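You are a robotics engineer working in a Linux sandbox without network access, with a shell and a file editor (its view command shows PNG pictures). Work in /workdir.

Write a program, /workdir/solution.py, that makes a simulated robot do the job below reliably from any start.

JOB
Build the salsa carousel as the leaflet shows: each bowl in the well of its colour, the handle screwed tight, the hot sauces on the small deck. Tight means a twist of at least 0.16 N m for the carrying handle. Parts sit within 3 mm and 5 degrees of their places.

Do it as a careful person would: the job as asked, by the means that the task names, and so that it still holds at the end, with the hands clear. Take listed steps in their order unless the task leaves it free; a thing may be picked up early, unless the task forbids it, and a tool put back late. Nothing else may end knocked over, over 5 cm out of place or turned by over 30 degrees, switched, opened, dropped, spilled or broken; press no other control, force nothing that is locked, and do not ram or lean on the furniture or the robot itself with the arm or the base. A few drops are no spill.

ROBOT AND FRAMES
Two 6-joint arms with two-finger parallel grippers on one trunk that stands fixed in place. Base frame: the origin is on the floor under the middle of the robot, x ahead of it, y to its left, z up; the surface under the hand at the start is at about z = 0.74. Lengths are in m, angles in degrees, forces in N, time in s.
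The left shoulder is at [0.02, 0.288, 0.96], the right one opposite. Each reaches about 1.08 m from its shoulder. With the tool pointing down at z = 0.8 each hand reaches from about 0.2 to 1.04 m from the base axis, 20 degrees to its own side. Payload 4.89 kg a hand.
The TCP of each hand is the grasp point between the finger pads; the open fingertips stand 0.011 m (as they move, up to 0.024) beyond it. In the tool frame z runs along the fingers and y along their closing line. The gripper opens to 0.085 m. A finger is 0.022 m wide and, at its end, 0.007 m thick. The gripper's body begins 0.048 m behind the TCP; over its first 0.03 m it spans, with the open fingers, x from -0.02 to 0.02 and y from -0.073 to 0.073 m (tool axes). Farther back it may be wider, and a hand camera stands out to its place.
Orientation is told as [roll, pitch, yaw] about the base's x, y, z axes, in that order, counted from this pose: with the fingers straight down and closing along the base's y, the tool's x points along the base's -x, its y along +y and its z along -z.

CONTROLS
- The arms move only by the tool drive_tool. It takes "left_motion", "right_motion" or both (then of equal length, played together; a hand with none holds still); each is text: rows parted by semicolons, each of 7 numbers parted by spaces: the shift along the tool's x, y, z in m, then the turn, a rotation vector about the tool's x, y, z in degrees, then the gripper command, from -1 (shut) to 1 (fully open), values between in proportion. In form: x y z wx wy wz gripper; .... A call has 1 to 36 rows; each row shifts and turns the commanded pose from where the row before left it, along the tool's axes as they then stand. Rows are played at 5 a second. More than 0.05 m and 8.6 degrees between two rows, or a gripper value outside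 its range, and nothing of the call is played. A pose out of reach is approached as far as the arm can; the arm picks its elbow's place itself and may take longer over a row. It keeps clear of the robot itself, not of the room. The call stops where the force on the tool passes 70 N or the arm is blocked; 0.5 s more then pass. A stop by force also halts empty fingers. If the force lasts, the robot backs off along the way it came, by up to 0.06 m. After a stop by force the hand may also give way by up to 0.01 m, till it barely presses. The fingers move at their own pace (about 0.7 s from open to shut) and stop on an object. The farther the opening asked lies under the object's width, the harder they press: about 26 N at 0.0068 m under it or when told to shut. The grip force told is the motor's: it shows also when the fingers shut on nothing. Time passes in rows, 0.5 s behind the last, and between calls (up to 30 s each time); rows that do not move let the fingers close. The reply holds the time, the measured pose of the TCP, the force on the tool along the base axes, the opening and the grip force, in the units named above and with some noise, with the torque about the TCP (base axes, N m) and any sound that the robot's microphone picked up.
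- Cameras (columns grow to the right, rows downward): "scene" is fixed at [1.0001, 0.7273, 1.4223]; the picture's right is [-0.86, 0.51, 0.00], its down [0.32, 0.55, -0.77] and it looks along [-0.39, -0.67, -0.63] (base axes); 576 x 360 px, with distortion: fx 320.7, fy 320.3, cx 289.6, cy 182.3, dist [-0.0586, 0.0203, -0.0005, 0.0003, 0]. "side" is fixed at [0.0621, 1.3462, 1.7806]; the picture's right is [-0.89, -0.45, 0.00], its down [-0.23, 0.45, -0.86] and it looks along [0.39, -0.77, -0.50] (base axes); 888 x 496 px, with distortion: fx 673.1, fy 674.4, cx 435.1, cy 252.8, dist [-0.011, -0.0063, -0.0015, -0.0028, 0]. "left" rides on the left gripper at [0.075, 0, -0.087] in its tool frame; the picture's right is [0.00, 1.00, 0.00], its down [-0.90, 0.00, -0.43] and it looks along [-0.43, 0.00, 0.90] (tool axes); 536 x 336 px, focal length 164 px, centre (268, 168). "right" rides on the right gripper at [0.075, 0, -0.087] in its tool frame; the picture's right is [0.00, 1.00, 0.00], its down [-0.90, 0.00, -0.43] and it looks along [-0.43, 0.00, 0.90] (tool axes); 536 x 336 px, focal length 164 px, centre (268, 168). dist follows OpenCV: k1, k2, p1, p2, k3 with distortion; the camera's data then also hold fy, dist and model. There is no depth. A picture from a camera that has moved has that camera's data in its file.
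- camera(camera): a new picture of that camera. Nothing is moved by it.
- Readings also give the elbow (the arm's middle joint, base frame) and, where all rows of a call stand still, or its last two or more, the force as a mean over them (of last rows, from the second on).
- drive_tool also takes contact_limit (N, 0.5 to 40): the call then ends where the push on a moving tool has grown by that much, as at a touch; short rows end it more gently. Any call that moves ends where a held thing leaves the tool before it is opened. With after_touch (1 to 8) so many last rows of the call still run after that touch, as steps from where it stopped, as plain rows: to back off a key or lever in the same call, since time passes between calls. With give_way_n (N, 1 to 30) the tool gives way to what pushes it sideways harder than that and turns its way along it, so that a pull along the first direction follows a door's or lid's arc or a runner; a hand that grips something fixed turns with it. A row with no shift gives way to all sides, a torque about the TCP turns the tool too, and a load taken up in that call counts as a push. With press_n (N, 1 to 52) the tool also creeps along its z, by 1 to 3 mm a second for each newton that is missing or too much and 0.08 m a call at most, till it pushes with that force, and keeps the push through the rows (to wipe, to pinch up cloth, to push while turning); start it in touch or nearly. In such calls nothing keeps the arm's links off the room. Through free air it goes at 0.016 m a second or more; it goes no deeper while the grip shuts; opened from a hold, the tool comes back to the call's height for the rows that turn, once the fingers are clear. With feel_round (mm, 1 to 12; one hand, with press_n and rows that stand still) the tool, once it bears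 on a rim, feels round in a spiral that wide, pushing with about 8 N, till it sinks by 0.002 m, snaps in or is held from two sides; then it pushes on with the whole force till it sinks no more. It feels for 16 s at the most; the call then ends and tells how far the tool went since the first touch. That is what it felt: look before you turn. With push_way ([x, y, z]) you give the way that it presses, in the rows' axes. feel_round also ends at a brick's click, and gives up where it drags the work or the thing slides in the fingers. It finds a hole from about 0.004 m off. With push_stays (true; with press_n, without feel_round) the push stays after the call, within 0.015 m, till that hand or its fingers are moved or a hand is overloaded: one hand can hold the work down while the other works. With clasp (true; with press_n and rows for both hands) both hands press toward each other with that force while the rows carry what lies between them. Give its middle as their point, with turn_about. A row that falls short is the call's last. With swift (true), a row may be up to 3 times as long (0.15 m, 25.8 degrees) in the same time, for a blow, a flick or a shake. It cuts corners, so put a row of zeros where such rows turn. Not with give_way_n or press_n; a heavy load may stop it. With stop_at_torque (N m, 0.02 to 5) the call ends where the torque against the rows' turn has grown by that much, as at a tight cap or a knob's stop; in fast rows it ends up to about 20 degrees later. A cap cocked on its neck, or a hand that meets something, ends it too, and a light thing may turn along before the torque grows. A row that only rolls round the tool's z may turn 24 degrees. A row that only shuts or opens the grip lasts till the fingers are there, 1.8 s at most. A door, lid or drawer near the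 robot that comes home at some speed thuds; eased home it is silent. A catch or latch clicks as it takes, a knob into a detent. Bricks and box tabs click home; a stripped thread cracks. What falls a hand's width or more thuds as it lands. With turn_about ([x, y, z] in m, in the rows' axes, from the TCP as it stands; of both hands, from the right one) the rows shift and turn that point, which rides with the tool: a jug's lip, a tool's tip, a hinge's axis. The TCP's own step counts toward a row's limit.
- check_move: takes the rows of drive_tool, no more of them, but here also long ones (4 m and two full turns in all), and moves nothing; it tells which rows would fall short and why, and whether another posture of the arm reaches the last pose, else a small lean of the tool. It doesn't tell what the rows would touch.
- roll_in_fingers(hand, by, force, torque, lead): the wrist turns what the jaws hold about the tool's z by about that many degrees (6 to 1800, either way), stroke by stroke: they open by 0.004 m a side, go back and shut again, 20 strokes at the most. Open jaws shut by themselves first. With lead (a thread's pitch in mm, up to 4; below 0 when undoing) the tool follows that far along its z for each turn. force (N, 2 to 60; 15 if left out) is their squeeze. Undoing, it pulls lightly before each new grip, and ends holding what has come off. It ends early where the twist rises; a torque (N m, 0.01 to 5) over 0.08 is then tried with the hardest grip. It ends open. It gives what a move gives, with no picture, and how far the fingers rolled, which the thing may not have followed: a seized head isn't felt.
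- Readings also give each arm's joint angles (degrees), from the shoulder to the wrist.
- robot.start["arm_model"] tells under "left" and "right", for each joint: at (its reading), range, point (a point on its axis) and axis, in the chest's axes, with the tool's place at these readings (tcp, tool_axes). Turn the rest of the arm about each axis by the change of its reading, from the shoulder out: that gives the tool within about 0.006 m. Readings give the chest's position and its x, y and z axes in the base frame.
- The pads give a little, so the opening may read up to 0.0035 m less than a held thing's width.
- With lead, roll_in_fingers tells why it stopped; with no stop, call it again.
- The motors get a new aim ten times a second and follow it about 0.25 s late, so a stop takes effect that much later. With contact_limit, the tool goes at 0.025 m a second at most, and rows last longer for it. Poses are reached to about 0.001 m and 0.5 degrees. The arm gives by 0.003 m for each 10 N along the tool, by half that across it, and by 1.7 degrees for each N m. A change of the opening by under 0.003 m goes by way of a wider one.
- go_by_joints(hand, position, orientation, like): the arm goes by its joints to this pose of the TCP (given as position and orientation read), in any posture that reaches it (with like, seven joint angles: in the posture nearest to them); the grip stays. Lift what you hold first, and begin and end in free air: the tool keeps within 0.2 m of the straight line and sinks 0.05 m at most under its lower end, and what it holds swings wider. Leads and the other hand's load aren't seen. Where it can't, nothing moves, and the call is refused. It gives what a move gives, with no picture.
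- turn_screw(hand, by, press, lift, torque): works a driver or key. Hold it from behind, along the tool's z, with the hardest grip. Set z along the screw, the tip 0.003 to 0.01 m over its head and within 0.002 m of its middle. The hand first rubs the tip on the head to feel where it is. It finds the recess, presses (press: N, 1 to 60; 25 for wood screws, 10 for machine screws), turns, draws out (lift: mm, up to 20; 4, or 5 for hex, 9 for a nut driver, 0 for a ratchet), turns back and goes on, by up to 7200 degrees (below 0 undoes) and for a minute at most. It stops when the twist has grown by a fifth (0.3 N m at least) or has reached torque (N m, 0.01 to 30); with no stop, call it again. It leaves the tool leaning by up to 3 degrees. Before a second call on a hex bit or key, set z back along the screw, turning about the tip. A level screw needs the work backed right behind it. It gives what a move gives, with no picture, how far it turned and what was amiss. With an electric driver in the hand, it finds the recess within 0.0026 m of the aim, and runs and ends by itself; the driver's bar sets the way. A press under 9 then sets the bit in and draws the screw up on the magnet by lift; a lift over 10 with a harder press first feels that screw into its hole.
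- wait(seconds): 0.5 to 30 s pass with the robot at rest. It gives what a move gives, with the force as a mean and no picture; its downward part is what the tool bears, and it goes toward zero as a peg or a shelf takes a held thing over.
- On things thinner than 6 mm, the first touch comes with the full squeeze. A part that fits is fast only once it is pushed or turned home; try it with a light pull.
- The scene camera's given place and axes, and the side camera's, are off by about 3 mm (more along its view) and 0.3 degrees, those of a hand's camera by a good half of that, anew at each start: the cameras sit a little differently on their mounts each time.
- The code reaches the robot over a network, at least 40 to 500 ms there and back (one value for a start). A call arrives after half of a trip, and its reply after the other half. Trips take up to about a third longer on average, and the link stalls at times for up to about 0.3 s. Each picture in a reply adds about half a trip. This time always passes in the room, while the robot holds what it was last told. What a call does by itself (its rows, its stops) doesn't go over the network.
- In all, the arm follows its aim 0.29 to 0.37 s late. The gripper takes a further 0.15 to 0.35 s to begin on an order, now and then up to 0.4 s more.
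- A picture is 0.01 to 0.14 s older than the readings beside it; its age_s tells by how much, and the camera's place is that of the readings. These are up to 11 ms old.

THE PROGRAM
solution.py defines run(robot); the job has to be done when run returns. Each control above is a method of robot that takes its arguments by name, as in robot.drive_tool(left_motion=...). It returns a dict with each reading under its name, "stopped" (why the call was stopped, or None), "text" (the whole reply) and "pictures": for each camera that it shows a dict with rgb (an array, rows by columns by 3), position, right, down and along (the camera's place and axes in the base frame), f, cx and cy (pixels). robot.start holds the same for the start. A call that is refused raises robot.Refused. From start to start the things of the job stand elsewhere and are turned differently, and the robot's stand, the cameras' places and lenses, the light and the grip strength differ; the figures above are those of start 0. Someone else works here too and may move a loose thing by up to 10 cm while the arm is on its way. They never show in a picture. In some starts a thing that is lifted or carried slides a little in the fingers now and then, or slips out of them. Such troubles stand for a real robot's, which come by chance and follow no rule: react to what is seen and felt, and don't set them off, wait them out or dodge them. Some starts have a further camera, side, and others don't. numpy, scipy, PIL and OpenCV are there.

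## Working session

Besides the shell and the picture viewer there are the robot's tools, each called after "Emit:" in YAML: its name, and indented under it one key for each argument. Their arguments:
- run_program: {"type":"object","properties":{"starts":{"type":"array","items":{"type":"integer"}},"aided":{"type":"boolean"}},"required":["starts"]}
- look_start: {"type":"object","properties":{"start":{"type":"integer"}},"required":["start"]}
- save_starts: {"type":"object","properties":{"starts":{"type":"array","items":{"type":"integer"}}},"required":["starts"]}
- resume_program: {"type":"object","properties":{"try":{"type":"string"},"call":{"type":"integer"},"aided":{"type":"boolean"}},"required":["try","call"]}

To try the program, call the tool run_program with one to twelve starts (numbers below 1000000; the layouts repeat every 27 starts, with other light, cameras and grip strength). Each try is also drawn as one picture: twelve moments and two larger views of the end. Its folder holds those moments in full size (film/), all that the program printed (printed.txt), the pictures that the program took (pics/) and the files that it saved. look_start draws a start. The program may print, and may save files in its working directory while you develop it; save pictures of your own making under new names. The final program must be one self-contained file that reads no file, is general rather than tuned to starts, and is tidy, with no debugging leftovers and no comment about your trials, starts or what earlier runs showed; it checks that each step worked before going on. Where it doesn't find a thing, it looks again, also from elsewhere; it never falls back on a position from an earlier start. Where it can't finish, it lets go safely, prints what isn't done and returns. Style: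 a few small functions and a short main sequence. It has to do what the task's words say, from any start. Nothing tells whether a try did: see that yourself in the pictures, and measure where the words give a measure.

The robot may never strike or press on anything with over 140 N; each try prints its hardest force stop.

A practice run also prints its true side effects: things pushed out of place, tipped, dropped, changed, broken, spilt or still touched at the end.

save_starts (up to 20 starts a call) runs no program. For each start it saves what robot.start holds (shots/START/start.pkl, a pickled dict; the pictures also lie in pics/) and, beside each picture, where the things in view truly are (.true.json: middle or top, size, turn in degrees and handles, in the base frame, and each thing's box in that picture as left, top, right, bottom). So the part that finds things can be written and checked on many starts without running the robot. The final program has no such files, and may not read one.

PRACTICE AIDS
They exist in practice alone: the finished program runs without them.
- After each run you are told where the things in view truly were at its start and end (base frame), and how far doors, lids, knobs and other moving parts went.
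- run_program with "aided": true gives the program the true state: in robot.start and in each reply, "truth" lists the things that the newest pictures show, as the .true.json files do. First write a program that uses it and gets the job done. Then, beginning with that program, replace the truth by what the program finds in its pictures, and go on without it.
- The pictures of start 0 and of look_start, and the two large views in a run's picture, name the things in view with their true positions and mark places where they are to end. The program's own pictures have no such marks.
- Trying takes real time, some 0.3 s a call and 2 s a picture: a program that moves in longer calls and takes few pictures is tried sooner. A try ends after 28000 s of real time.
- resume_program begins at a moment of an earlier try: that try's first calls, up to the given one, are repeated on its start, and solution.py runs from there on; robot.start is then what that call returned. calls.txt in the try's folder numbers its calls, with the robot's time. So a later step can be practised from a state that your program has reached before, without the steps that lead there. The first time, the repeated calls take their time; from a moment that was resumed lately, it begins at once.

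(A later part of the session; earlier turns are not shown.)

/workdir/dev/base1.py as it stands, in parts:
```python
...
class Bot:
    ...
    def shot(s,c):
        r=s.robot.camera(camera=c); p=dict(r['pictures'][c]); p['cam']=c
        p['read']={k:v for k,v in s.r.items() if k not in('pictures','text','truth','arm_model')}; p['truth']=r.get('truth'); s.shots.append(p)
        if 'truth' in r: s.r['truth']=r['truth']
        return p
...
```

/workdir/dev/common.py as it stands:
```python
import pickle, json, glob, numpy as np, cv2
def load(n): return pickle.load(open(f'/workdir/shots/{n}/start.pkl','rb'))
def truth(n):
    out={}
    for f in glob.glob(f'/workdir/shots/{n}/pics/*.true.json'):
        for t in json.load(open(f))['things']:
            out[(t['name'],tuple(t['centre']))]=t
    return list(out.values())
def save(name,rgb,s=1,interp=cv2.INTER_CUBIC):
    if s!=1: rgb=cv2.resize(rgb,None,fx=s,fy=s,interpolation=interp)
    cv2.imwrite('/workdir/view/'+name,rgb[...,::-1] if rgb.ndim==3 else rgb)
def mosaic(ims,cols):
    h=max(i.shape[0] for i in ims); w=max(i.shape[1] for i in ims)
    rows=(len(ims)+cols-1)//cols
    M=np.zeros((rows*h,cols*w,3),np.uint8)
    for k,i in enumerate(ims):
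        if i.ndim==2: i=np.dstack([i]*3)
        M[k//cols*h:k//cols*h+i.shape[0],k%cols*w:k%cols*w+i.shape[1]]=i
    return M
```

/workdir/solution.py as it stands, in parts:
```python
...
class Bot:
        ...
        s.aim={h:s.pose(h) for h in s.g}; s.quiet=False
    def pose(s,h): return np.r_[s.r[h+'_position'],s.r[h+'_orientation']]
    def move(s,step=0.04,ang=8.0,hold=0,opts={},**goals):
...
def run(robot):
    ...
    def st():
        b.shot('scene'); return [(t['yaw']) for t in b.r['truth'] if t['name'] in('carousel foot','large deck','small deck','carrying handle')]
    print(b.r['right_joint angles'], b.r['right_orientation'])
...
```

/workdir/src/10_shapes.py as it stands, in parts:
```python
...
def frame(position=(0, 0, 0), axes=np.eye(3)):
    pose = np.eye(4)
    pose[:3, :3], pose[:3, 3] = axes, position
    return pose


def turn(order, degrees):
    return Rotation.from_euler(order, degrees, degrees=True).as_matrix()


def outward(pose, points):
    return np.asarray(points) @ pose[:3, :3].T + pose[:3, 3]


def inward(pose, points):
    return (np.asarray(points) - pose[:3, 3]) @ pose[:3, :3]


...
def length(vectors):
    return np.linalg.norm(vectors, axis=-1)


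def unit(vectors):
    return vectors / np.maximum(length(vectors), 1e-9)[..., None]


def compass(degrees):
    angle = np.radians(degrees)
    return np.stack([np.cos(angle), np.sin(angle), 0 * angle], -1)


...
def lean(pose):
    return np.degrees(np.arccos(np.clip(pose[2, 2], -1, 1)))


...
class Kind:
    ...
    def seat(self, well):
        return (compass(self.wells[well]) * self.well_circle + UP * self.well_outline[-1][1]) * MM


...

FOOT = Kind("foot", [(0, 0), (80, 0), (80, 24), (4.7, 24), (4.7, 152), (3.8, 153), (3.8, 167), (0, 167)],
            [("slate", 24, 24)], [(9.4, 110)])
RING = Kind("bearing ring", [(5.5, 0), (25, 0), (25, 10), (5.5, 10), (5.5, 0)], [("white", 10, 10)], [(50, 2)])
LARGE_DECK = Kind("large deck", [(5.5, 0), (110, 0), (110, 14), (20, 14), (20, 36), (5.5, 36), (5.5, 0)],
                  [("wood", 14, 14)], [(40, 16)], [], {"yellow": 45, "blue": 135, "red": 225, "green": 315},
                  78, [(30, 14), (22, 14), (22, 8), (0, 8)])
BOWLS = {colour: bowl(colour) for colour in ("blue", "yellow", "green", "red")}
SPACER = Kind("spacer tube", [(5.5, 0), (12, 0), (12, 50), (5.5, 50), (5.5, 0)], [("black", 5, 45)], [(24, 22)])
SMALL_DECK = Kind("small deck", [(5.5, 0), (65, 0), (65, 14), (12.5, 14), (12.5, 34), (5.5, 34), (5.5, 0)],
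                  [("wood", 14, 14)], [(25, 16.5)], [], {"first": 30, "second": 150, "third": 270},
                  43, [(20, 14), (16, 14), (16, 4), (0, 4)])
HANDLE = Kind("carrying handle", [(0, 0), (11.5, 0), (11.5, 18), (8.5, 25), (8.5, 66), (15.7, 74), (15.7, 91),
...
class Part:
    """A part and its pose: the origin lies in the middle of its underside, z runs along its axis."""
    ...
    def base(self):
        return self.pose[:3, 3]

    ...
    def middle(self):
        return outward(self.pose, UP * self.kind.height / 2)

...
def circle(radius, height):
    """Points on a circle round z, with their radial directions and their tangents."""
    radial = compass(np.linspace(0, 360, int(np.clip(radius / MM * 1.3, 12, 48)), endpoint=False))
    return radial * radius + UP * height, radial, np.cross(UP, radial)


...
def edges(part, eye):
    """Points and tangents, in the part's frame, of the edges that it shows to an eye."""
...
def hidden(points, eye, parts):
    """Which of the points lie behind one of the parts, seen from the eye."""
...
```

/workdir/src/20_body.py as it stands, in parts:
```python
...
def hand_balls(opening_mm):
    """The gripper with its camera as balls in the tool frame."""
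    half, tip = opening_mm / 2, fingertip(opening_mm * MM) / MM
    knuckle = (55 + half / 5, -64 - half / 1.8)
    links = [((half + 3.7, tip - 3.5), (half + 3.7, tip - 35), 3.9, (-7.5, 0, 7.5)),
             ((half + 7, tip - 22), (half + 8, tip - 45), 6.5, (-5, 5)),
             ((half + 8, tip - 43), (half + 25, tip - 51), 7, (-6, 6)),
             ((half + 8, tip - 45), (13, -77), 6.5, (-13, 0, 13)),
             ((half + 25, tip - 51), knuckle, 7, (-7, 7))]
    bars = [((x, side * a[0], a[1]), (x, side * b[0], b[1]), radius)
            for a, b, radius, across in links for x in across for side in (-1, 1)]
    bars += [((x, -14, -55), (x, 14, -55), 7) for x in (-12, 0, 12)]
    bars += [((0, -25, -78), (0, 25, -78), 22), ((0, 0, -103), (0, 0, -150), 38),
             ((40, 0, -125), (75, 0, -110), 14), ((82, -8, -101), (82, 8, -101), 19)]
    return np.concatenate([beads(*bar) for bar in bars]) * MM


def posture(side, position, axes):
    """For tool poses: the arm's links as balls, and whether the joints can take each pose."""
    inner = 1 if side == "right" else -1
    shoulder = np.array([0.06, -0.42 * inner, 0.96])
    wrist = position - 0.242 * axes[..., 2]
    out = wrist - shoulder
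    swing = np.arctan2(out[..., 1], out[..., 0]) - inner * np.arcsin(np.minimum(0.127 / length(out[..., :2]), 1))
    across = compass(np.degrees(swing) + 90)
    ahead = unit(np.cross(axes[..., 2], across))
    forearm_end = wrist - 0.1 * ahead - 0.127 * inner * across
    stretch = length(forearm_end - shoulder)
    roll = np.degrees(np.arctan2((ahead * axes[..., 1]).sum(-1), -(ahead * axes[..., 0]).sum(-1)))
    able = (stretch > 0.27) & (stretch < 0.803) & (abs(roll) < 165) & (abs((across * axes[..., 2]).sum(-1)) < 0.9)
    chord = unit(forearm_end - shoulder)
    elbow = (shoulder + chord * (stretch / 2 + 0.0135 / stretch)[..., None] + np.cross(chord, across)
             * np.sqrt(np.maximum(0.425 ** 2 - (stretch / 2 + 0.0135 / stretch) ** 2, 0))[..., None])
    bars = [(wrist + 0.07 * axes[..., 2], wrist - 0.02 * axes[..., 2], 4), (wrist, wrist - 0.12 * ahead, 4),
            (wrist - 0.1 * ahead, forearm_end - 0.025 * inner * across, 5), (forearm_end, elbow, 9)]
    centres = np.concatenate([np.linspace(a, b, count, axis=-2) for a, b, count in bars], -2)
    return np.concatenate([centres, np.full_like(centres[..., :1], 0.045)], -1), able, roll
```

View /workdir/view/a.png

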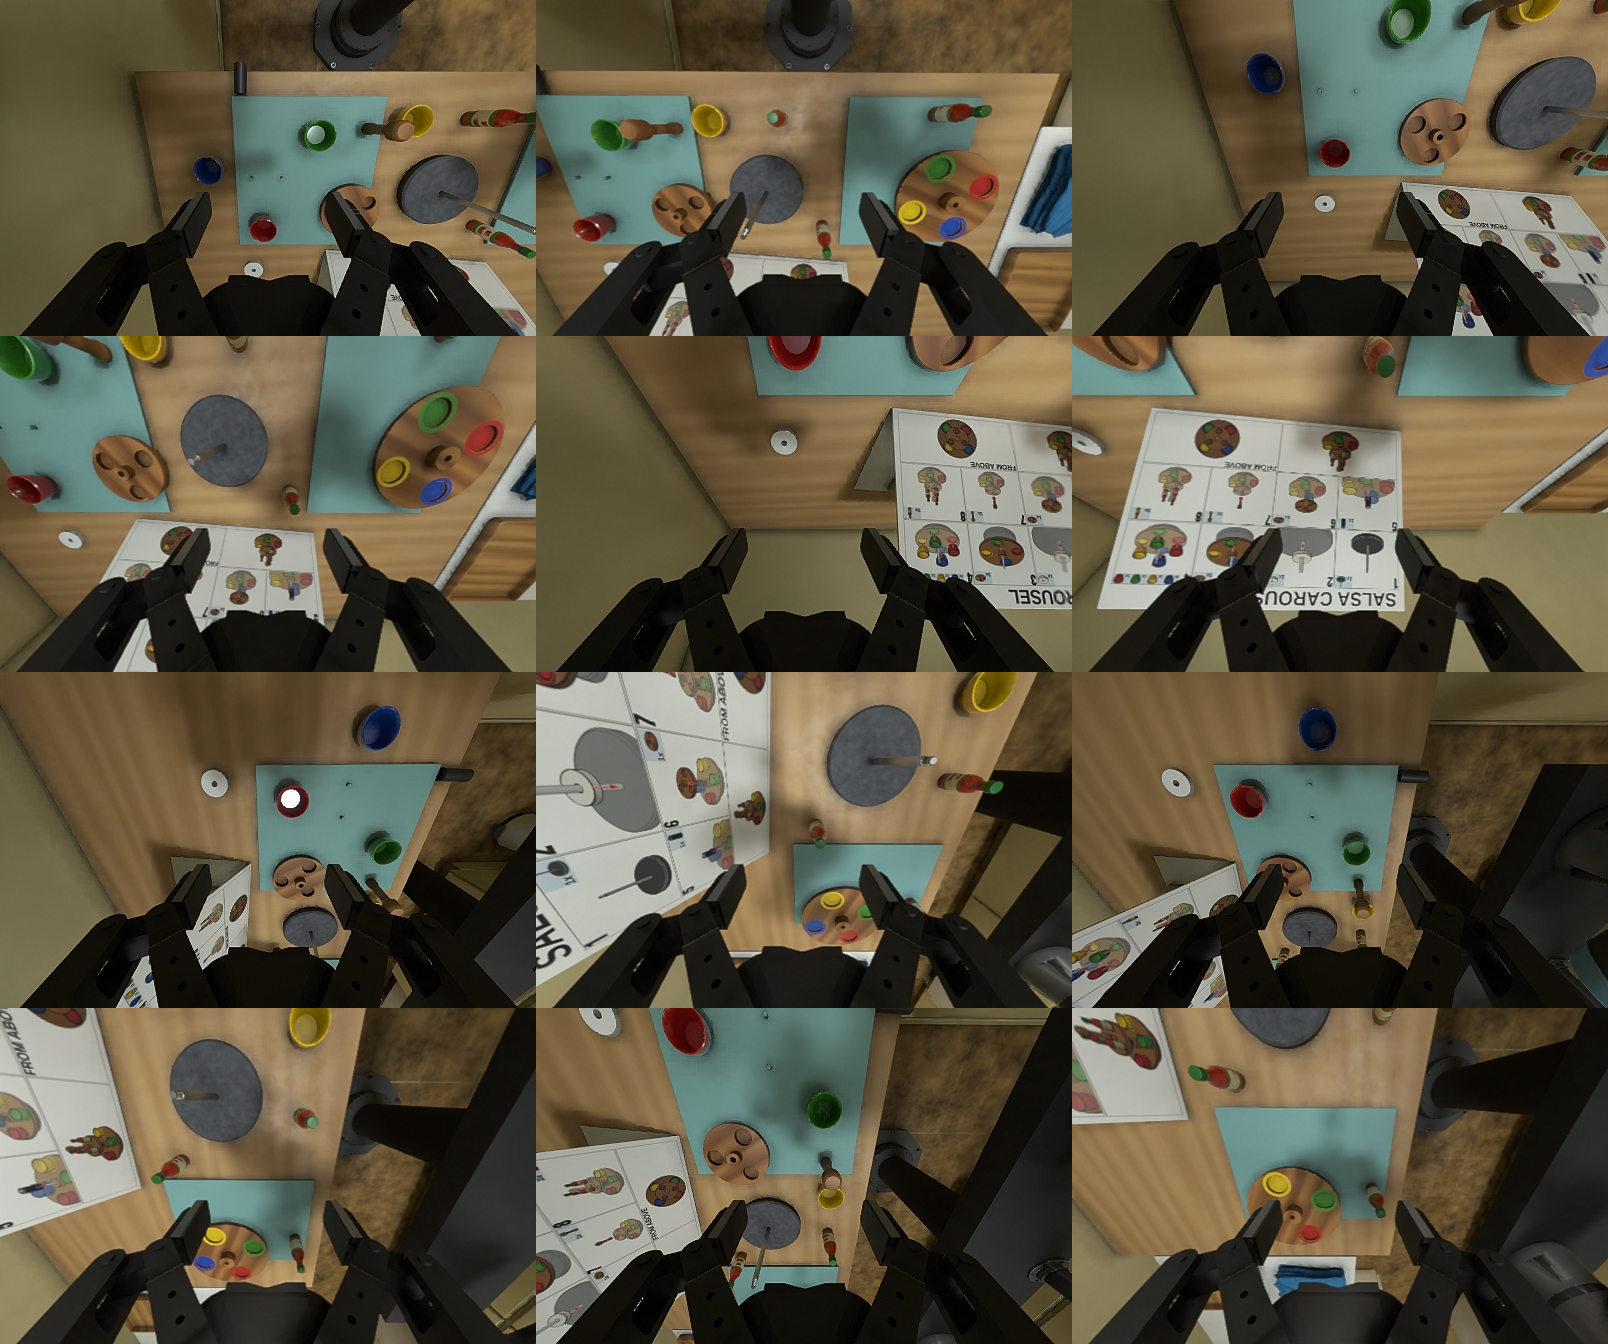

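```bash
cd /workdir && cat > build.sh <<'EOF'
#!/bin/bash
# ./build.sh            -> solution.py (final form) and dev/sol.py
# ./build.sh extra.py   -> solution.py with dev/extra.py appended (practice logging)
cd /workdir
cat src/*.py | sed -e :a -e '/^\n*$/{$d;N;ba' -e '}' > dev/sol.py
if [ "$1" != "none" ]; then cp dev/sol.py solution.py; for f in "$@"; do cat dev/$f >> solution.py; done; fi
EOF
chmod +x build.sh
python3 - <<'EOF'
import re
p='/workdir/src/20_body.py'
s=open(p).read()
s=s.replace("""((0, 0, -103), (0, 0, -150), 38),
""","""((0, 0, -103), (0, 0, -150), 38), ((-44, 0, -100), (-44, 0, -115), 16),
""")
open(p,'w').write(s)
EOF
cat > src/30_views.py <<'EOF'
# ---------------------------------------------------------------- pictures

class View:
    """A hand camera's picture, with the robot's balls as they stood when it was taken."""

    def __init__(self, picture, camera, balls):
        axes = Rotation.from_matrix(np.array([picture[way] for way in ("right", "down", "along")]).T)
        self.given_pose = frame(picture["position"], axes.as_matrix())
        self.rgb, self.camera, self.balls = np.asarray(picture["rgb"], np.uint8), camera, balls
        self.focal, self.centre = picture["f"], np.array([picture["cx"], picture["cy"]]) - 0.5

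    @property
    def pose(self):
        return self.given_pose @ self.camera.mount

    @property
    def eye(self):
        return self.pose[:3, 3]

    @cached_property
    def slopes(self):
        smooth = cv2.GaussianBlur(np.float32(self.rgb), (0, 0), 0.6)
        return [cv2.Scharr(smooth, -1, *order, scale=1 / 32) for order in ((1, 0), (0, 1))]

    def project(self, points):
        local = inward(self.pose, points)
        return local[..., :2] / np.maximum(local[..., 2:], 0.005) * self.focal + self.centre

    def rays(self, pixels):
        return unit(np.insert((pixels - self.centre) / self.focal, 2, 1, axis=-1))

    def shows(self, points):
        inside = (abs(self.project(points) - self.centre) < self.centre - 3).all(-1)
        inside[inside] = ~behind_balls(points[inside], self.eye, self.balls)
        return inside

    @cached_property
    def free(self):
        """1 where the picture shows the room, 0 where it shows the robot."""
        rows, columns = self.rgb.shape[:2]
        pixels = np.stack(np.meshgrid(np.arange(1.5, columns, 4), np.arange(1.5, rows, 4)), -1)
        covered = behind_balls(outward(self.pose, self.rays(pixels)), self.eye, self.balls)
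        return cv2.resize(cv2.erode(np.uint8(~covered), None), (columns, rows), interpolation=cv2.INTER_NEAREST)


@dataclass(eq=False)
class Camera:
    """How a hand camera sits off its given place, and the colour in which it shows the table."""
    mount: np.ndarray = field(default_factory=frame)
    table_colour: np.ndarray = None


def behind_balls(points, eye, balls):
    rays, centres = np.float32(unit(points - eye)), np.float32(balls[:, :3] - eye)
    along = rays @ centres.T
    grazing = np.sqrt(np.maximum(length(centres) ** 2 - (balls[:, 3] + MM) ** 2, 1e-6))
    return ((along > np.float32(grazing)) & (along < length(points - eye)[..., None])).any(-1)


def sample(image, pixels):
    return cv2.remap(image, np.float32(pixels), None, cv2.INTER_CUBIC, borderMode=cv2.BORDER_REPLICATE)


def nudge(step):
    return frame(step[:3], Rotation.from_rotvec(step[3:]).as_matrix())


def matched_rays(views):
    """Rows of (view number, ray, other view's number, its ray) for features that two views share."""
    sift, found, rows = cv2.SIFT_create(contrastThreshold=0.015, enable_precise_upscale=True), [], []
    for number, view in enumerate(views):
        spots, looks = sift.detectAndCompute(cv2.cvtColor(view.rgb, cv2.COLOR_RGB2GRAY), view.free)
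        if len(spots) > 1:
            found.append((np.insert(view.rays(cv2.KeyPoint_convert(spots)), 0, number, axis=1), looks))
    for (rays, looks), (other_rays, other_looks) in itertools.combinations(found, 2):
        rows += [np.r_[rays[best.queryIdx], other_rays[best.trainIdx]]
                 for best, second in cv2.BFMatcher().knnMatch(looks, other_looks, k=2)
                 if best.distance < 0.75 * second.distance]
    return np.reshape(rows, (-1, 2, 4))


def calibrate(cameras, views):
    """Sets the cameras' mounts so that the rays to one feature meet."""
    def misses(steps, pairs):
        for camera, step in zip(cameras, steps.reshape(-1, 6) * 0.003):
            camera.mount = nudge(step)
        poses = np.array([view.pose for view in views])[pairs[..., 0].astype(int)]
        one, other = np.einsum("nkij,nkj->kni", poses[..., :3, :3], pairs[..., 1:])
        baseline = poses[:, 1, :3, 3] - poses[:, 0, :3, 3]
        spread = np.hypot(length(np.cross(baseline, one)), length(np.cross(baseline, other)))
        return (np.cross(one, other) * baseline).sum(1) / (spread + 1e-4) / 0.002

    start, pairs = np.zeros(6 * len(cameras)), matched_rays(views)
    pairs = pairs[abs(misses(start, pairs)) < 10]
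    best = least_squares(lambda steps: np.r_[misses(steps, pairs), steps / 2], start, loss="cauchy")
    misses(best.x, pairs)


# ---------------------------------------------------------------- fitting a part to pictures

def edge_search(part, view, others, reach):
    """Looks across each of the part's visible edges for edges in the picture.

    Gives their offsets (pixels), their strengths (0 to 1) and how each edge moves with the part's pose.
    """
    points, tangents = edges(part, view.eye)
    points, tangents = outward(part.pose, points), tangents @ part.pose[:3, :3].T
    seen = view.shows(points)
    seen[seen] = ~hidden(points[seen], view.eye, [part, *others])
    points, tangents, steps = points[seen], tangents[seen], np.arange(-reach - 0.5, reach + 0.6, 0.5)
    if not seen.any():
        return np.zeros((0, len(steps) - 2)), np.zeros((0, len(steps) - 2)), np.zeros((0, 6))
    pixels = view.project(points)
    normals = unit(view.project(points + tangents * 1e-4) - pixels) @ [[0, 1], [-1, 0]]
    by_x, by_y = (sample(slope, pixels[:, None] + steps[:, None] * normals[:, None]) for slope in view.slopes)
    cosine, sine = normals.T[..., None, None]
    across, along = length(by_x * cosine + by_y * sine), length(by_y * cosine - by_x * sine)
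    before, here, after = across[:, :-2], across[:, 1:-1], across[:, 2:]
    contrast = np.maximum(here - 1.5 * along[:, 1:-1], 0) * ((here > before) & (here >= after))
    offsets = steps[1:-1] + np.clip((after - before) / np.maximum(2 * here - before - after, 1e-6), -1, 1) / 4
    by_shift = np.stack([((view.project(points + way * 1e-5) - pixels) * normals).sum(1) / 1e-5 for way in np.eye(3)], 1)
    faint = 0.025 * length(view.camera.table_colour)
    return offsets, contrast ** 2 / (contrast ** 2 + faint ** 2), np.c_[by_shift, np.cross(points - part.middle, by_shift)]


def fit(part, views, others=(), blurs=(3, 2, 1.2, 0.7), loose=(10, 10, 10, 20, 20, 20)):
    """The part, moved until its edges lie on those in the pictures; loose tells by how many mm and degrees."""
    stiffness, moved = np.diag(1 / np.r_[np.multiply(loose[:3], MM), np.radians(loose[3:])] ** 2), np.zeros(6)
    for blur in blurs:
        found = [edge_search(part, view, others, np.ceil(3 * blur + 1)) for view in views]
        offsets, strengths, motion = (np.concatenate(column) for column in zip(*found))
        step = np.zeros(6)
        for _ in range(8):
            pulls = strengths * np.exp(-((offsets - (motion @ step)[:, None]) / blur) ** 2 / 2)
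            pulls /= (pulls.sum(1, keepdims=True) + 0.3) * 4 * blur ** 2
            step = np.linalg.solve(motion.T * pulls.sum(1) @ motion + stiffness,
                                   motion.T @ (pulls * offsets).sum(1) - stiffness @ moved)
        moved += step
        part = replace(part, pose=frame(part.middle) @ nudge(step) @ frame(-part.middle) @ part.pose)
    return part


def support(part, views, others=()):
    """The share of the part's visible edges that the pictures confirm, and how many points that rests on."""
    found = [edge_search(part, view, others, 2) for view in views]
    offsets, strengths, _ = (np.concatenate(column) for column in zip(*found))
    return (strengths * np.exp(-offsets ** 2 / 2)).max(1).sum() / (len(offsets) + 3), len(offsets)


EOF
cat > dev/data.py <<'EOF'
from common import *
import sol
from sol import *
np.set_printoptions(suppress=True,precision=2,linewidth=170)
KINDS={'carousel foot':FOOT,'bearing ring':RING,'large deck':LARGE_DECK,'spacer tube':SPACER,'small deck':SMALL_DECK,'carrying handle':HANDLE,'hot sauce bottle':BOTTLE,**{c+' salsa bowl':k for c,k in BOWLS.items()}}
def tool_pose(r,side): return frame(r[side+'_position'],turn('xyz',r[side+'_orientation'])@FINGERS_DOWN)
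def balls_of(r):
    out=[]
    for side in('left','right'):
        T=tool_pose(r,side); b=hand_balls(round(r[side+'_width']*1000))
        out+= [np.c_[outward(T,b[:,:3]),b[:,3]],posture(side,T[:3,3],T[:3,:3])[0]]
    return np.concatenate(out)
def old_views(*runs,cal=True):
    S=sum([pickle.load(open(f'/workdir/runs/{r}/shots.pkl','rb')) for r in runs],[])
    S=[s for s in S if s['cam'] in('left','right')]
    cams={c:Camera() for c in('left','right')}
    V=[View(s,cams[s['cam']],balls_of(s['read'])) for s in S]
    for v,s in zip(V,S): v.shot=s
    for c in cams.values(): c.table_colour=np.array([160,115,70.])
    if cal: calibrate(list(cams.values()),V)
    return V,cams
def true_part(t):
    k=KINDS[t['name']]
    R=turn('z',t['yaw'])
    return Part(k,frame(np.array(t['centre'])-R@UP*k.height/2,R))
def draw(view,parts,scale=3,box=None,others=(),colour=(255,0,255)):
    im=cv2.resize(view.rgb,None,fx=scale,fy=scale,interpolation=cv2.INTER_CUBIC)
    for p in parts:
        pts=outward(p.pose,edges(p,view.eye)[0]); s=view.shows(pts)&~hidden(pts,view.eye,[*parts,*others])
        for q in view.project(pts[s]): cv2.circle(im,tuple(np.int32(((q+.5)*scale-.5)*16).tolist()),16,colour,-1,cv2.LINE_AA,4)
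    if box is not None:
        c,r=box; q=(view.project(c)+.5)*scale; h=r*view.focal/max(inward(view.pose,c)[2],.03)*scale
        M=np.array([[150/h,0,150-q[0]*150/h],[0,150/h,150-q[1]*150/h]]); im=cv2.warpAffine(im,M,(300,300),flags=cv2.INTER_LINEAR)
    return im
EOF
./build.sh none && cd dev && cat > t1.py <<'EOF'
from data import *
import time
for n in (28,35,44,30,51):
    t=time.time(); V,cams=old_views(f'007_start{n}'); print(n,'%.1fs'%(time.time()-t),[ (c.mount[:3,3]*1000,Rotation.from_matrix(c.mount[:3,:3]).as_rotvec(degrees=True)) for c in cams.values()])
    T=[t for t in truth(n%27) if t['name'] in KINDS]
    P=[true_part(t) for t in T]
    for p,t in zip(P,T):
        if t['tilt']>40: continue
        vs=sorted([v for v in V if v.shows(p.middle[None])[0]],key=lambda v:length(v.eye-p.middle))[:8]
        t0=time.time(); o=[q for q in P if q is not p]; q=fit(p,vs,o)
        if n in(28,44): print('  %-16s'%p.kind.name,(q.middle-p.middle)*1000,'lean %.1f (%d)'%(lean(q.pose),t['tilt']),'sup %.2f %d'%support(q,vs,o),'%.2fs'%(time.time()-t0))
v=V[3]; save('a.png',mosaic([np.uint8(v.rgb*.7+(1-v.free[...,None])*np.array([70,0,0])) for v in V[2:12:3]],2))
EOF
python3 t1.py
```

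```text
28 1.6s [(array([ 0.39,  0.62, -1.44]), array([ 0.13,  0.22, -0.23])), (array([-0.18, -0.12, -0.46]), array([-0.15,  0.15,  0.01]))]
  foot             [-0.32  0.05 -3.15] lean 0.2 (0) sup 0.71 1182 0.08s
  bearing ring     [ 0.06  0.05 -0.87] lean 0.0 (0) sup 0.87 454 0.07s
  large deck       [-0.11 -0.21 -0.12] lean 0.2 (0) sup 0.72 2890 0.18s
  small deck       [-0.32  0.11  0.63] lean 0.1 (0) sup 0.78 1399 0.09s
  red bowl         [-0.22 -0.01  0.09] lean 2.4 (0) sup 0.74 713 0.07s
  green bowl       [ 0.03 -0.35  0.36] lean 1.0 (0) sup 0.65 715 0.06s
  yellow bowl      [ 0.19 -0.89 -1.06] lean 1.3 (0) sup 0.74 694 0.07s
  blue bowl        [-0.11  0.1   0.12] lean 2.5 (0) sup 0.72 595 0.05s
  hot sauce        [-0.22 -0.08 -0.05] lean 0.1 (0) sup 0.80 606 0.08s
  hot sauce        [-0.19  0.01 -0.13] lean 0.3 (0) sup 0.71 735 0.08s
  hot sauce        [-0.17 -0.15 -0.38] lean 0.3 (0) sup 0.68 574 0.08s
  carrying handle  [-0.11 -0.34  1.2 ] lean 0.1 (0) sup 0.79 511 0.06s
35 1.9s [(array([ 0.73, -1.22, -0.82]), array([-0.15,  0.16,  0.34])), (array([0.69, 1.17, 0.72]), array([-0.1 ,  0.01,  0.27]))]
44 1.6s [(array([-0.55, -1.87,  1.14]), array([ 0.06,  0.15, -0.09])), (array([ 0.24, -1.71,  0.78]), array([-0.04, -0.06,  0.18]))]
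  foot             [ 0.16  0.43 -3.44] lean 0.1 (0) sup 0.67 1118 0.08s
  bearing ring     [-0.15  1.1  -0.51] lean 0.4 (0) sup 0.84 381 0.04s
  large deck       [-0.16 -0.08 -0.09] lean 0.3 (0) sup 0.73 2887 0.15s
  small deck       [0.58 0.66 0.42] lean 0.2 (0) sup 0.83 1379 0.09s
  red bowl         [ 0.77 -0.71 -1.07] lean 21.2 (20) sup 0.71 771 0.07s
  green bowl       [ 0.53  0.04 -0.1 ] lean 2.8 (0) sup 0.71 710 0.06s
  yellow bowl      [ 0.82 -0.73 -1.14] lean 1.6 (0) sup 0.77 770 0.07s
  blue bowl        [-0.    0.59  0.54] lean 3.1 (0) sup 0.75 768 0.06s
  hot sauce        [-0.17  0.21 -1.  ] lean 0.2 (0) sup 0.67 497 0.07s
  hot sauce        [ 0.19  0.07 -0.6 ] lean 0.4 (0) sup 0.70 685 0.08s
  hot sauce        [-0.43  0.24 -0.13] lean 0.1 (0) sup 0.69 629 0.08s
  carrying handle  [-0.02  0.18  0.71] lean 0.2 (0) sup 0.79 450 0.06s
30 1.5s [(array([ 2.23, -0.06,  0.5 ]), array([-0.11,  0.06, -0.18])), (array([ 0.84, -2.16,  0.83]), array([0.07, 0.02, 0.03]))]
51 1.9s [(array([ 0.29, -0.16, -0.93]), array([-0.01,  0.04, -0.16])), (array([-0.06,  0.73, -1.23]), array([ 0.02,  0.1 , -0.04]))]
```

View /workdir/view/a.png

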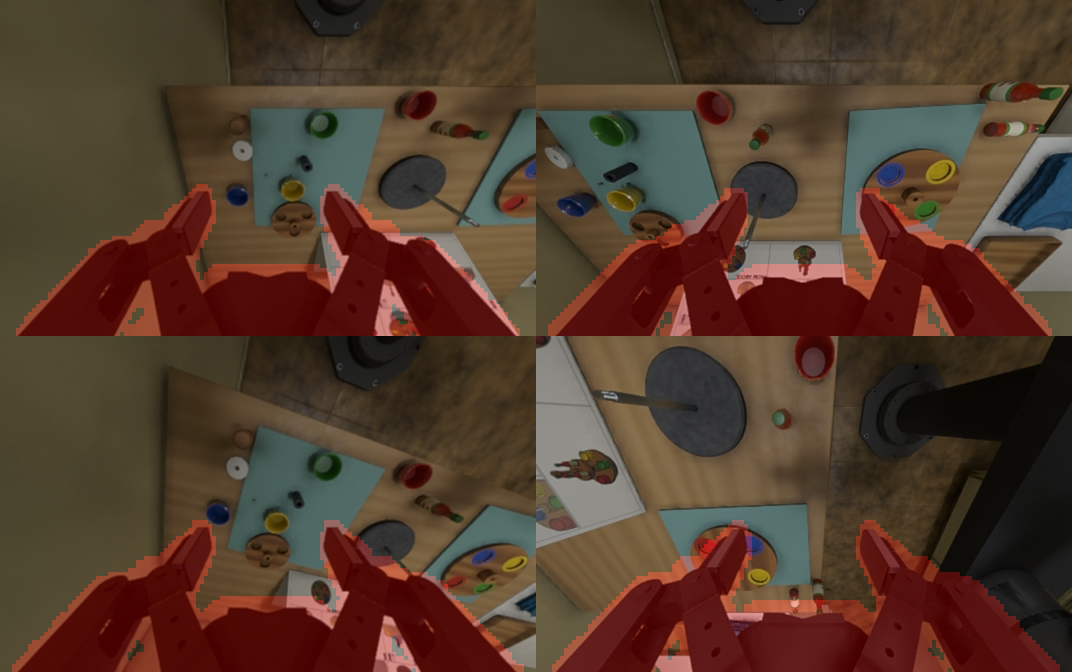

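```bash
cd /workdir/dev && cat > t2.py <<'EOF'
from data import *
# edge energy over (r,z) for horizontal circles, averaged over many views: peaks = creases
sets=[(1,('004_start1','003_start1')),(1,('007_start28',)),(8,('007_start35',)),(17,('007_start44',))]
maps={}
for n,runs in sets:
    V,cams=old_views(*runs)
    T=[t for t in truth(n) if t['name'] in KINDS and t['tilt']<2]
    P=[true_part(t) for t in T]
    for p,t in zip(P,T):
        p.pose[2,3]=t['foot_top_z'][0]
        def there(v):
            tr=v.shot['truth'] or []
            return any(x['name']==t['name'] and np.allclose(x['centre'],t['centre'],atol=.002) for x in tr)
        vs=sorted([v for v in V if v.shows(p.middle[None])[0] and there(v) and length(v.eye-p.middle)<.45],key=lambda v:length(v.eye-p.middle))[:12]
        if len(vs)<3: continue
        o=[q for q in P if q is not p]; q=fit(p,vs,o,loose=(5,5,.01,.01,.01,5))
        name=p.kind.name.split()[-1] if 'bowl' in p.kind.name else p.kind.name
        jobs=[(name,np.zeros(3),p.kind.radius/MM,min(p.kind.height/MM,100))]+[(name+' well',p.kind.seat(w)*(1,1,0),32,18) for w in p.kind.wells]
        for nm,c,R,H in jobs:
            if nm=='foot': H=30
            r,z=np.meshgrid(np.arange(0,R+5,.5),np.arange(-4,H+5,.5))
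            acc=maps.setdefault(nm,[np.zeros(r.shape),np.zeros(r.shape)+1e-6,p.kind])
            for v in vs:
                g=np.sqrt((v.slopes[0]**2+v.slopes[1]**2).sum(-1)); g=np.float32(np.sqrt(g)); g=g-cv2.GaussianBlur(g,(0,0),2); g*=v.free
                w=1/length(v.eye-p.middle)**2
                for a in range(0,360,10):
                    uv=v.project(outward(q.pose,c+(r[...,None]*compass(a)+z[...,None]*UP)*MM))
                    acc[0]+=w*cv2.remap(g,np.float32(uv),None,cv2.INTER_CUBIC); acc[1]+=w
from scipy.ndimage import maximum_filter
ims=[]
for nm,(a,b,k) in maps.items():
    m=a/b; m/=m.max(); pk=np.argwhere((m==maximum_filter(m,7))&(m>.15))
    print(nm,[(c/2,r/2-4,round(float(m[r,c]),2)) for r,c in pk.tolist()])
    im=cv2.resize(np.uint8(np.clip(m*200+50,0,255)),None,fx=2,fy=2); im=np.dstack([im]*3)
    o=np.array(k.well_outline if 'well' in nm else k.outline)
    cv2.polylines(im,[np.int32((o+(0,4))*4+.5)],False,(255,0,0),1); ims.append(im[::-1])
ims.sort(key=lambda i:-i.shape[1])
save('a.png',np.vstack([np.pad(x,((0,6),(0,1400-x.shape[1]),(0,0))) for x in (mosaic(ims[:3],3),mosaic(ims[3:],8))]))
EOF
python3 t2.py
```

```text
bearing ring [(0.0, -1.0, 0.52), (5.5, 9.5, 1.0), (25.0, 9.5, 0.92), (0.0, 14.0, 0.16)]
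small deck [(0.0, -3.5, 0.22), (65.0, 1.0, 0.16), (7.5, 7.0, 0.15), (68.0, 8.5, 0.25), (65.0, 14.5, 0.55), (0.0, 15.5, 0.33), (13.0, 16.5, 0.43), (1.0, 24.5, 0.23), (9.0, 25.5, 0.16), (5.5, 33.0, 1.0), (13.0, 33.0, 0.39)]
small deck well [(15.5, 5.0, 0.35), (16.5, 14.5, 1.0)]
bowl [(19.5, 0.0, 0.36), (18.0, 5.0, 0.42), (27.5, 19.5, 0.2), (28.0, 22.0, 0.19), (27.5, 37.0, 1.0)]
hot sauce [(15.0, 1.5, 0.49), (15.5, 21.0, 0.35), (0.0, 27.0, 0.17), (16.5, 33.5, 0.25), (15.0, 47.0, 0.71), (8.5, 95.0, 1.0)]
carrying handle [(12.0, 1.0, 0.87), (12.5, 13.5, 0.59), (9.5, 30.0, 0.53), (9.5, 34.5, 0.51), (9.5, 46.0, 0.39), (10.0, 51.0, 0.29), (9.5, 55.0, 0.26), (10.5, 58.0, 0.35), (12.5, 62.0, 0.15), (0.0, 73.0, 0.47), (16.0, 73.5, 0.76), (0.0, 76.0, 0.3), (16.5, 90.5, 0.57), (12.0, 96.5, 1.0), (0.0, 100.5, 0.2)]
foot [(80.0, 19.5, 1.0), (5.0, 24.0, 0.51)]
large deck [(0.0, 6.5, 0.27), (109.0, 14.0, 0.38), (20.0, 14.5, 0.29), (0.0, 28.0, 0.35), (5.5, 35.5, 1.0), (19.5, 35.5, 0.56)]
large deck well [(24.5, 3.0, 0.33), (28.5, 6.0, 0.28), (20.0, 8.5, 0.28), (23.0, 13.5, 0.71), (30.5, 14.5, 1.0)]
spacer tube [(12.0, 3.0, 0.91), (12.0, 21.5, 0.46), (12.5, 33.0, 0.5), (0.0, 37.0, 0.36), (0.0, 43.5, 0.55), (12.0, 49.0, 1.0), (5.0, 50.0, 0.47), (8.5, 54.5, 0.44)]
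```

View /workdir/view/a.png

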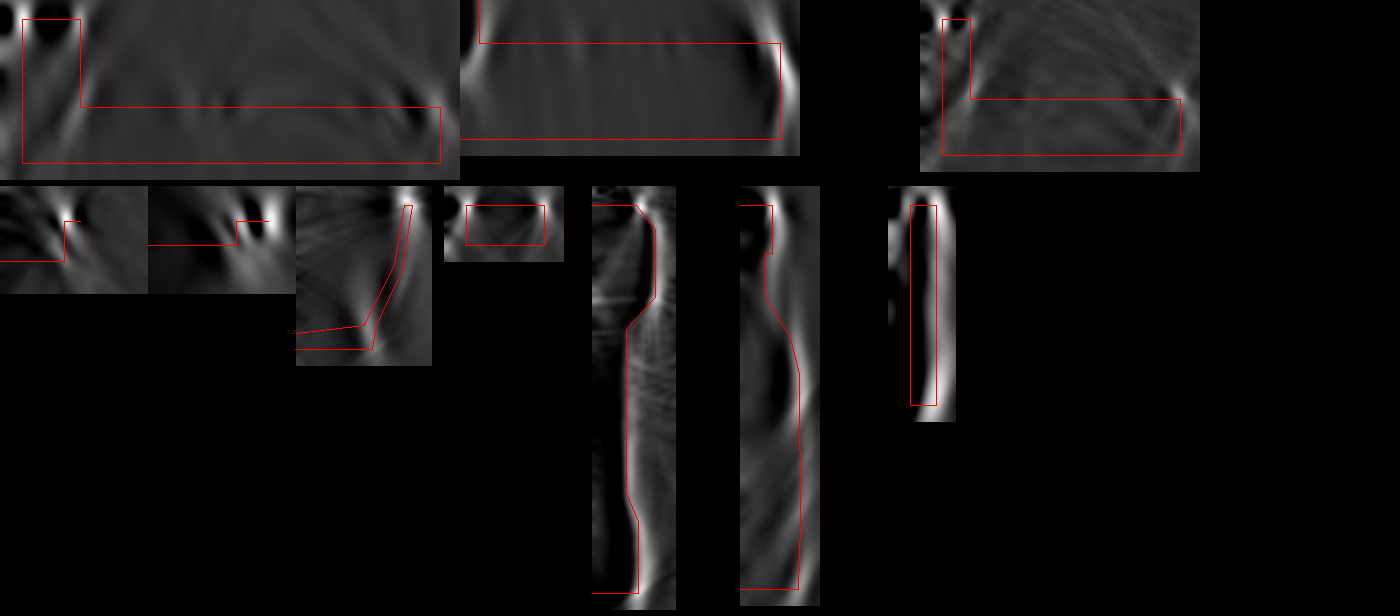

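```bash
cd /workdir && python3 - <<'EOF'
p='/workdir/src/10_shapes.py'
s=open(p).read()
s=s.replace("(80, 0), (80, 24), (4.7, 24)","(80, 0), (80, 19), (76, 24), (4.7, 24)")
s=s.replace("[(30, 14), (22, 14), (22, 8), (0, 8)]","[(30.3, 14.3), (23, 14), (23, 8), (0, 8)]")
s=s.replace("[(20, 14), (16, 14), (16, 4), (0, 4)]","[(20, 14), (16.5, 14), (16.5, 4), (0, 4)]")
open(p,'w').write(s)
EOF
./build.sh none; cd dev; cat > t3.py <<'EOF'
from data import *
V,cams=old_views('008_start11','009_start11','011_start11')
print([ (c.mount[:3,3]*1000,Rotation.from_matrix(c.mount[:3,:3]).as_rotvec(degrees=True)) for c in cams.values()])
ims=[];seen=set()
for i,v in enumerate(V):
    r=v.shot['read']; c=v.shot['cam']
    if r[c+'_grip_force']<5: continue
    T=[t for t in v.shot['truth'] if t['name'] in KINDS]
    t=min(T,key=lambda t:length(np.array(t['centre'])-r[c+'_position']))
    p=true_part(t); q=fit(p,[v],loose=(3,3,3,3,3,3),blurs=(3,2,1.2,.7))
    print(i,'%-16s'%p.kind.name,r[c+'_width'],(q.base-p.base)*1000,'lean %.1f (%d)'%(lean(q.pose),t['tilt']),'sup %.2f %d'%support(q,[v]))
    if (p.kind.name,1) not in seen and (p.kind.name in seen): seen.add((p.kind.name,1)); ims.append(draw(v,[p],5,(p.middle,.045 if p.kind.height<.06 else .06)))
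    seen.add(p.kind.name)
V,cams=old_views('004_start1','003_start1')
p=true_part([t for t in truth(1) if 'foot' in t['name']][0])
V=[v for v in V if any(x['name']=='carousel foot' and np.allclose(x['centre'],p.middle,atol=.002) for x in v.shot['truth'] or []) and v.shows(p.base[None])[0]]
v=min(V,key=lambda v:length(v.eye-p.base)); ims.append(draw(v,[p],5,(p.base,.1)))
save('a.png',mosaic(ims,4),1.25)
EOF
python3 t3.py
```

```text
[(array([0.99, 0.34, 2.94]), array([0.21, 0.18, 0.03])), (array([ 0.22, -1.58,  1.88]), array([ 0.05,  0.03, -0.08]))]
2 bearing ring     0.0493 [ 1.41 -0.16 -0.72] lean 0.8 (0) sup 0.71 58
3 bearing ring     0.0493 [ 1.48  1.08 -0.64] lean 0.2 (0) sup 0.76 58
4 bearing ring     0.0493 [ 1.14  0.68 -0.62] lean 0.2 (0) sup 0.76 58
5 bearing ring     0.0493 [ 1.16  0.54 -0.66] lean 0.2 (0) sup 0.71 58
9 large deck       0.0398 [ 1.31 -0.14 -0.63] lean 0.0 (0) sup 0.71 284
10 large deck       0.0398 [ 0.9  -0.54 -1.29] lean 0.2 (0) sup 0.70 284
11 large deck       0.0398 [ 0.69 -0.31 -0.45] lean 0.2 (0) sup 0.71 287
12 foot             0.0398 [-1.16 -0.83  0.34] lean 0.9 (0) sup 0.17 97
16 yellow bowl      0.0569 [-2.11  0.41  1.49] lean 1.9 (0) sup 0.64 99
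17 yellow bowl      0.0569 [-0.9  -2.28  1.01] lean 2.2 (0) sup 0.59 100
18 yellow bowl      0.0569 [-0.6  -3.15  1.57] lean 1.8 (0) sup 0.56 102
19 yellow bowl      0.0569 [-1.79 -2.65  1.49] lean 2.6 (0) sup 0.60 98
23 green bowl       0.0575 [-0.47  2.17  0.8 ] lean 0.9 (0) sup 0.61 98
24 green bowl       0.0575 [-1.94 -1.07  1.37] lean 0.7 (0) sup 0.61 96
25 green bowl       0.0575 [-2.06 -0.59  1.46] lean 0.7 (0) sup 0.56 97
26 green bowl       0.0575 [ 0.74  0.43 -0.61] lean 0.7 (0) sup 0.58 96
30 spacer tube      0.0238 [ 0.84 -1.51 -0.66] lean 0.1 (0) sup 0.79 40
31 spacer tube      0.0238 [ 1.57  0.35 -0.43] lean 0.6 (0) sup 0.83 41
32 spacer tube      0.0238 [ 1.21 -0.09 -0.96] lean 0.6 (0) sup 0.81 40
33 spacer tube      0.0238 [ 1.23 -0.46 -0.47] lean 0.8 (0) sup 0.79 41
37 small deck       0.0243 [ 0.05 -0.03 -0.19] lean 0.4 (0) sup 0.74 135
38 small deck       0.0243 [ 0.41 -0.53 -0.13] lean 0.7 (0) sup 0.74 133
39 small deck       0.0243 [-0.12 -0.11 -0.1 ] lean 0.6 (0) sup 0.74 133
40 small deck       0.0243 [ 0.52 -0.28  0.19] lean 0.5 (0) sup 0.66 135
44 carrying handle  0.0315 [0.09 0.07 1.75] lean 0.3 (0) sup 0.61 53
45 carrying handle  0.0315 [-1.17 -0.76  0.99] lean 0.4 (0) sup 0.63 54
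46 carrying handle  0.0315 [-0.36 -0.39  0.96] lean 0.4 (0) sup 0.59 54
47 carrying handle  0.0315 [-0.63 -0.87  0.93] lean 0.2 (0) sup 0.62 54
50 hot sauce        0.0302 [ 0.76 -0.12  0.24] lean 1.2 (0) sup 0.64 75
51 hot sauce        0.0302 [-0.22  0.02  0.44] lean 1.1 (0) sup 0.67 75
52 hot sauce        0.0302 [ 0.72 -0.36 -0.  ] lean 0.8 (0) sup 0.60 75
53 hot sauce        0.0302 [-0.49  0.29  0.42] lean 0.6 (0) sup 0.49 74
```

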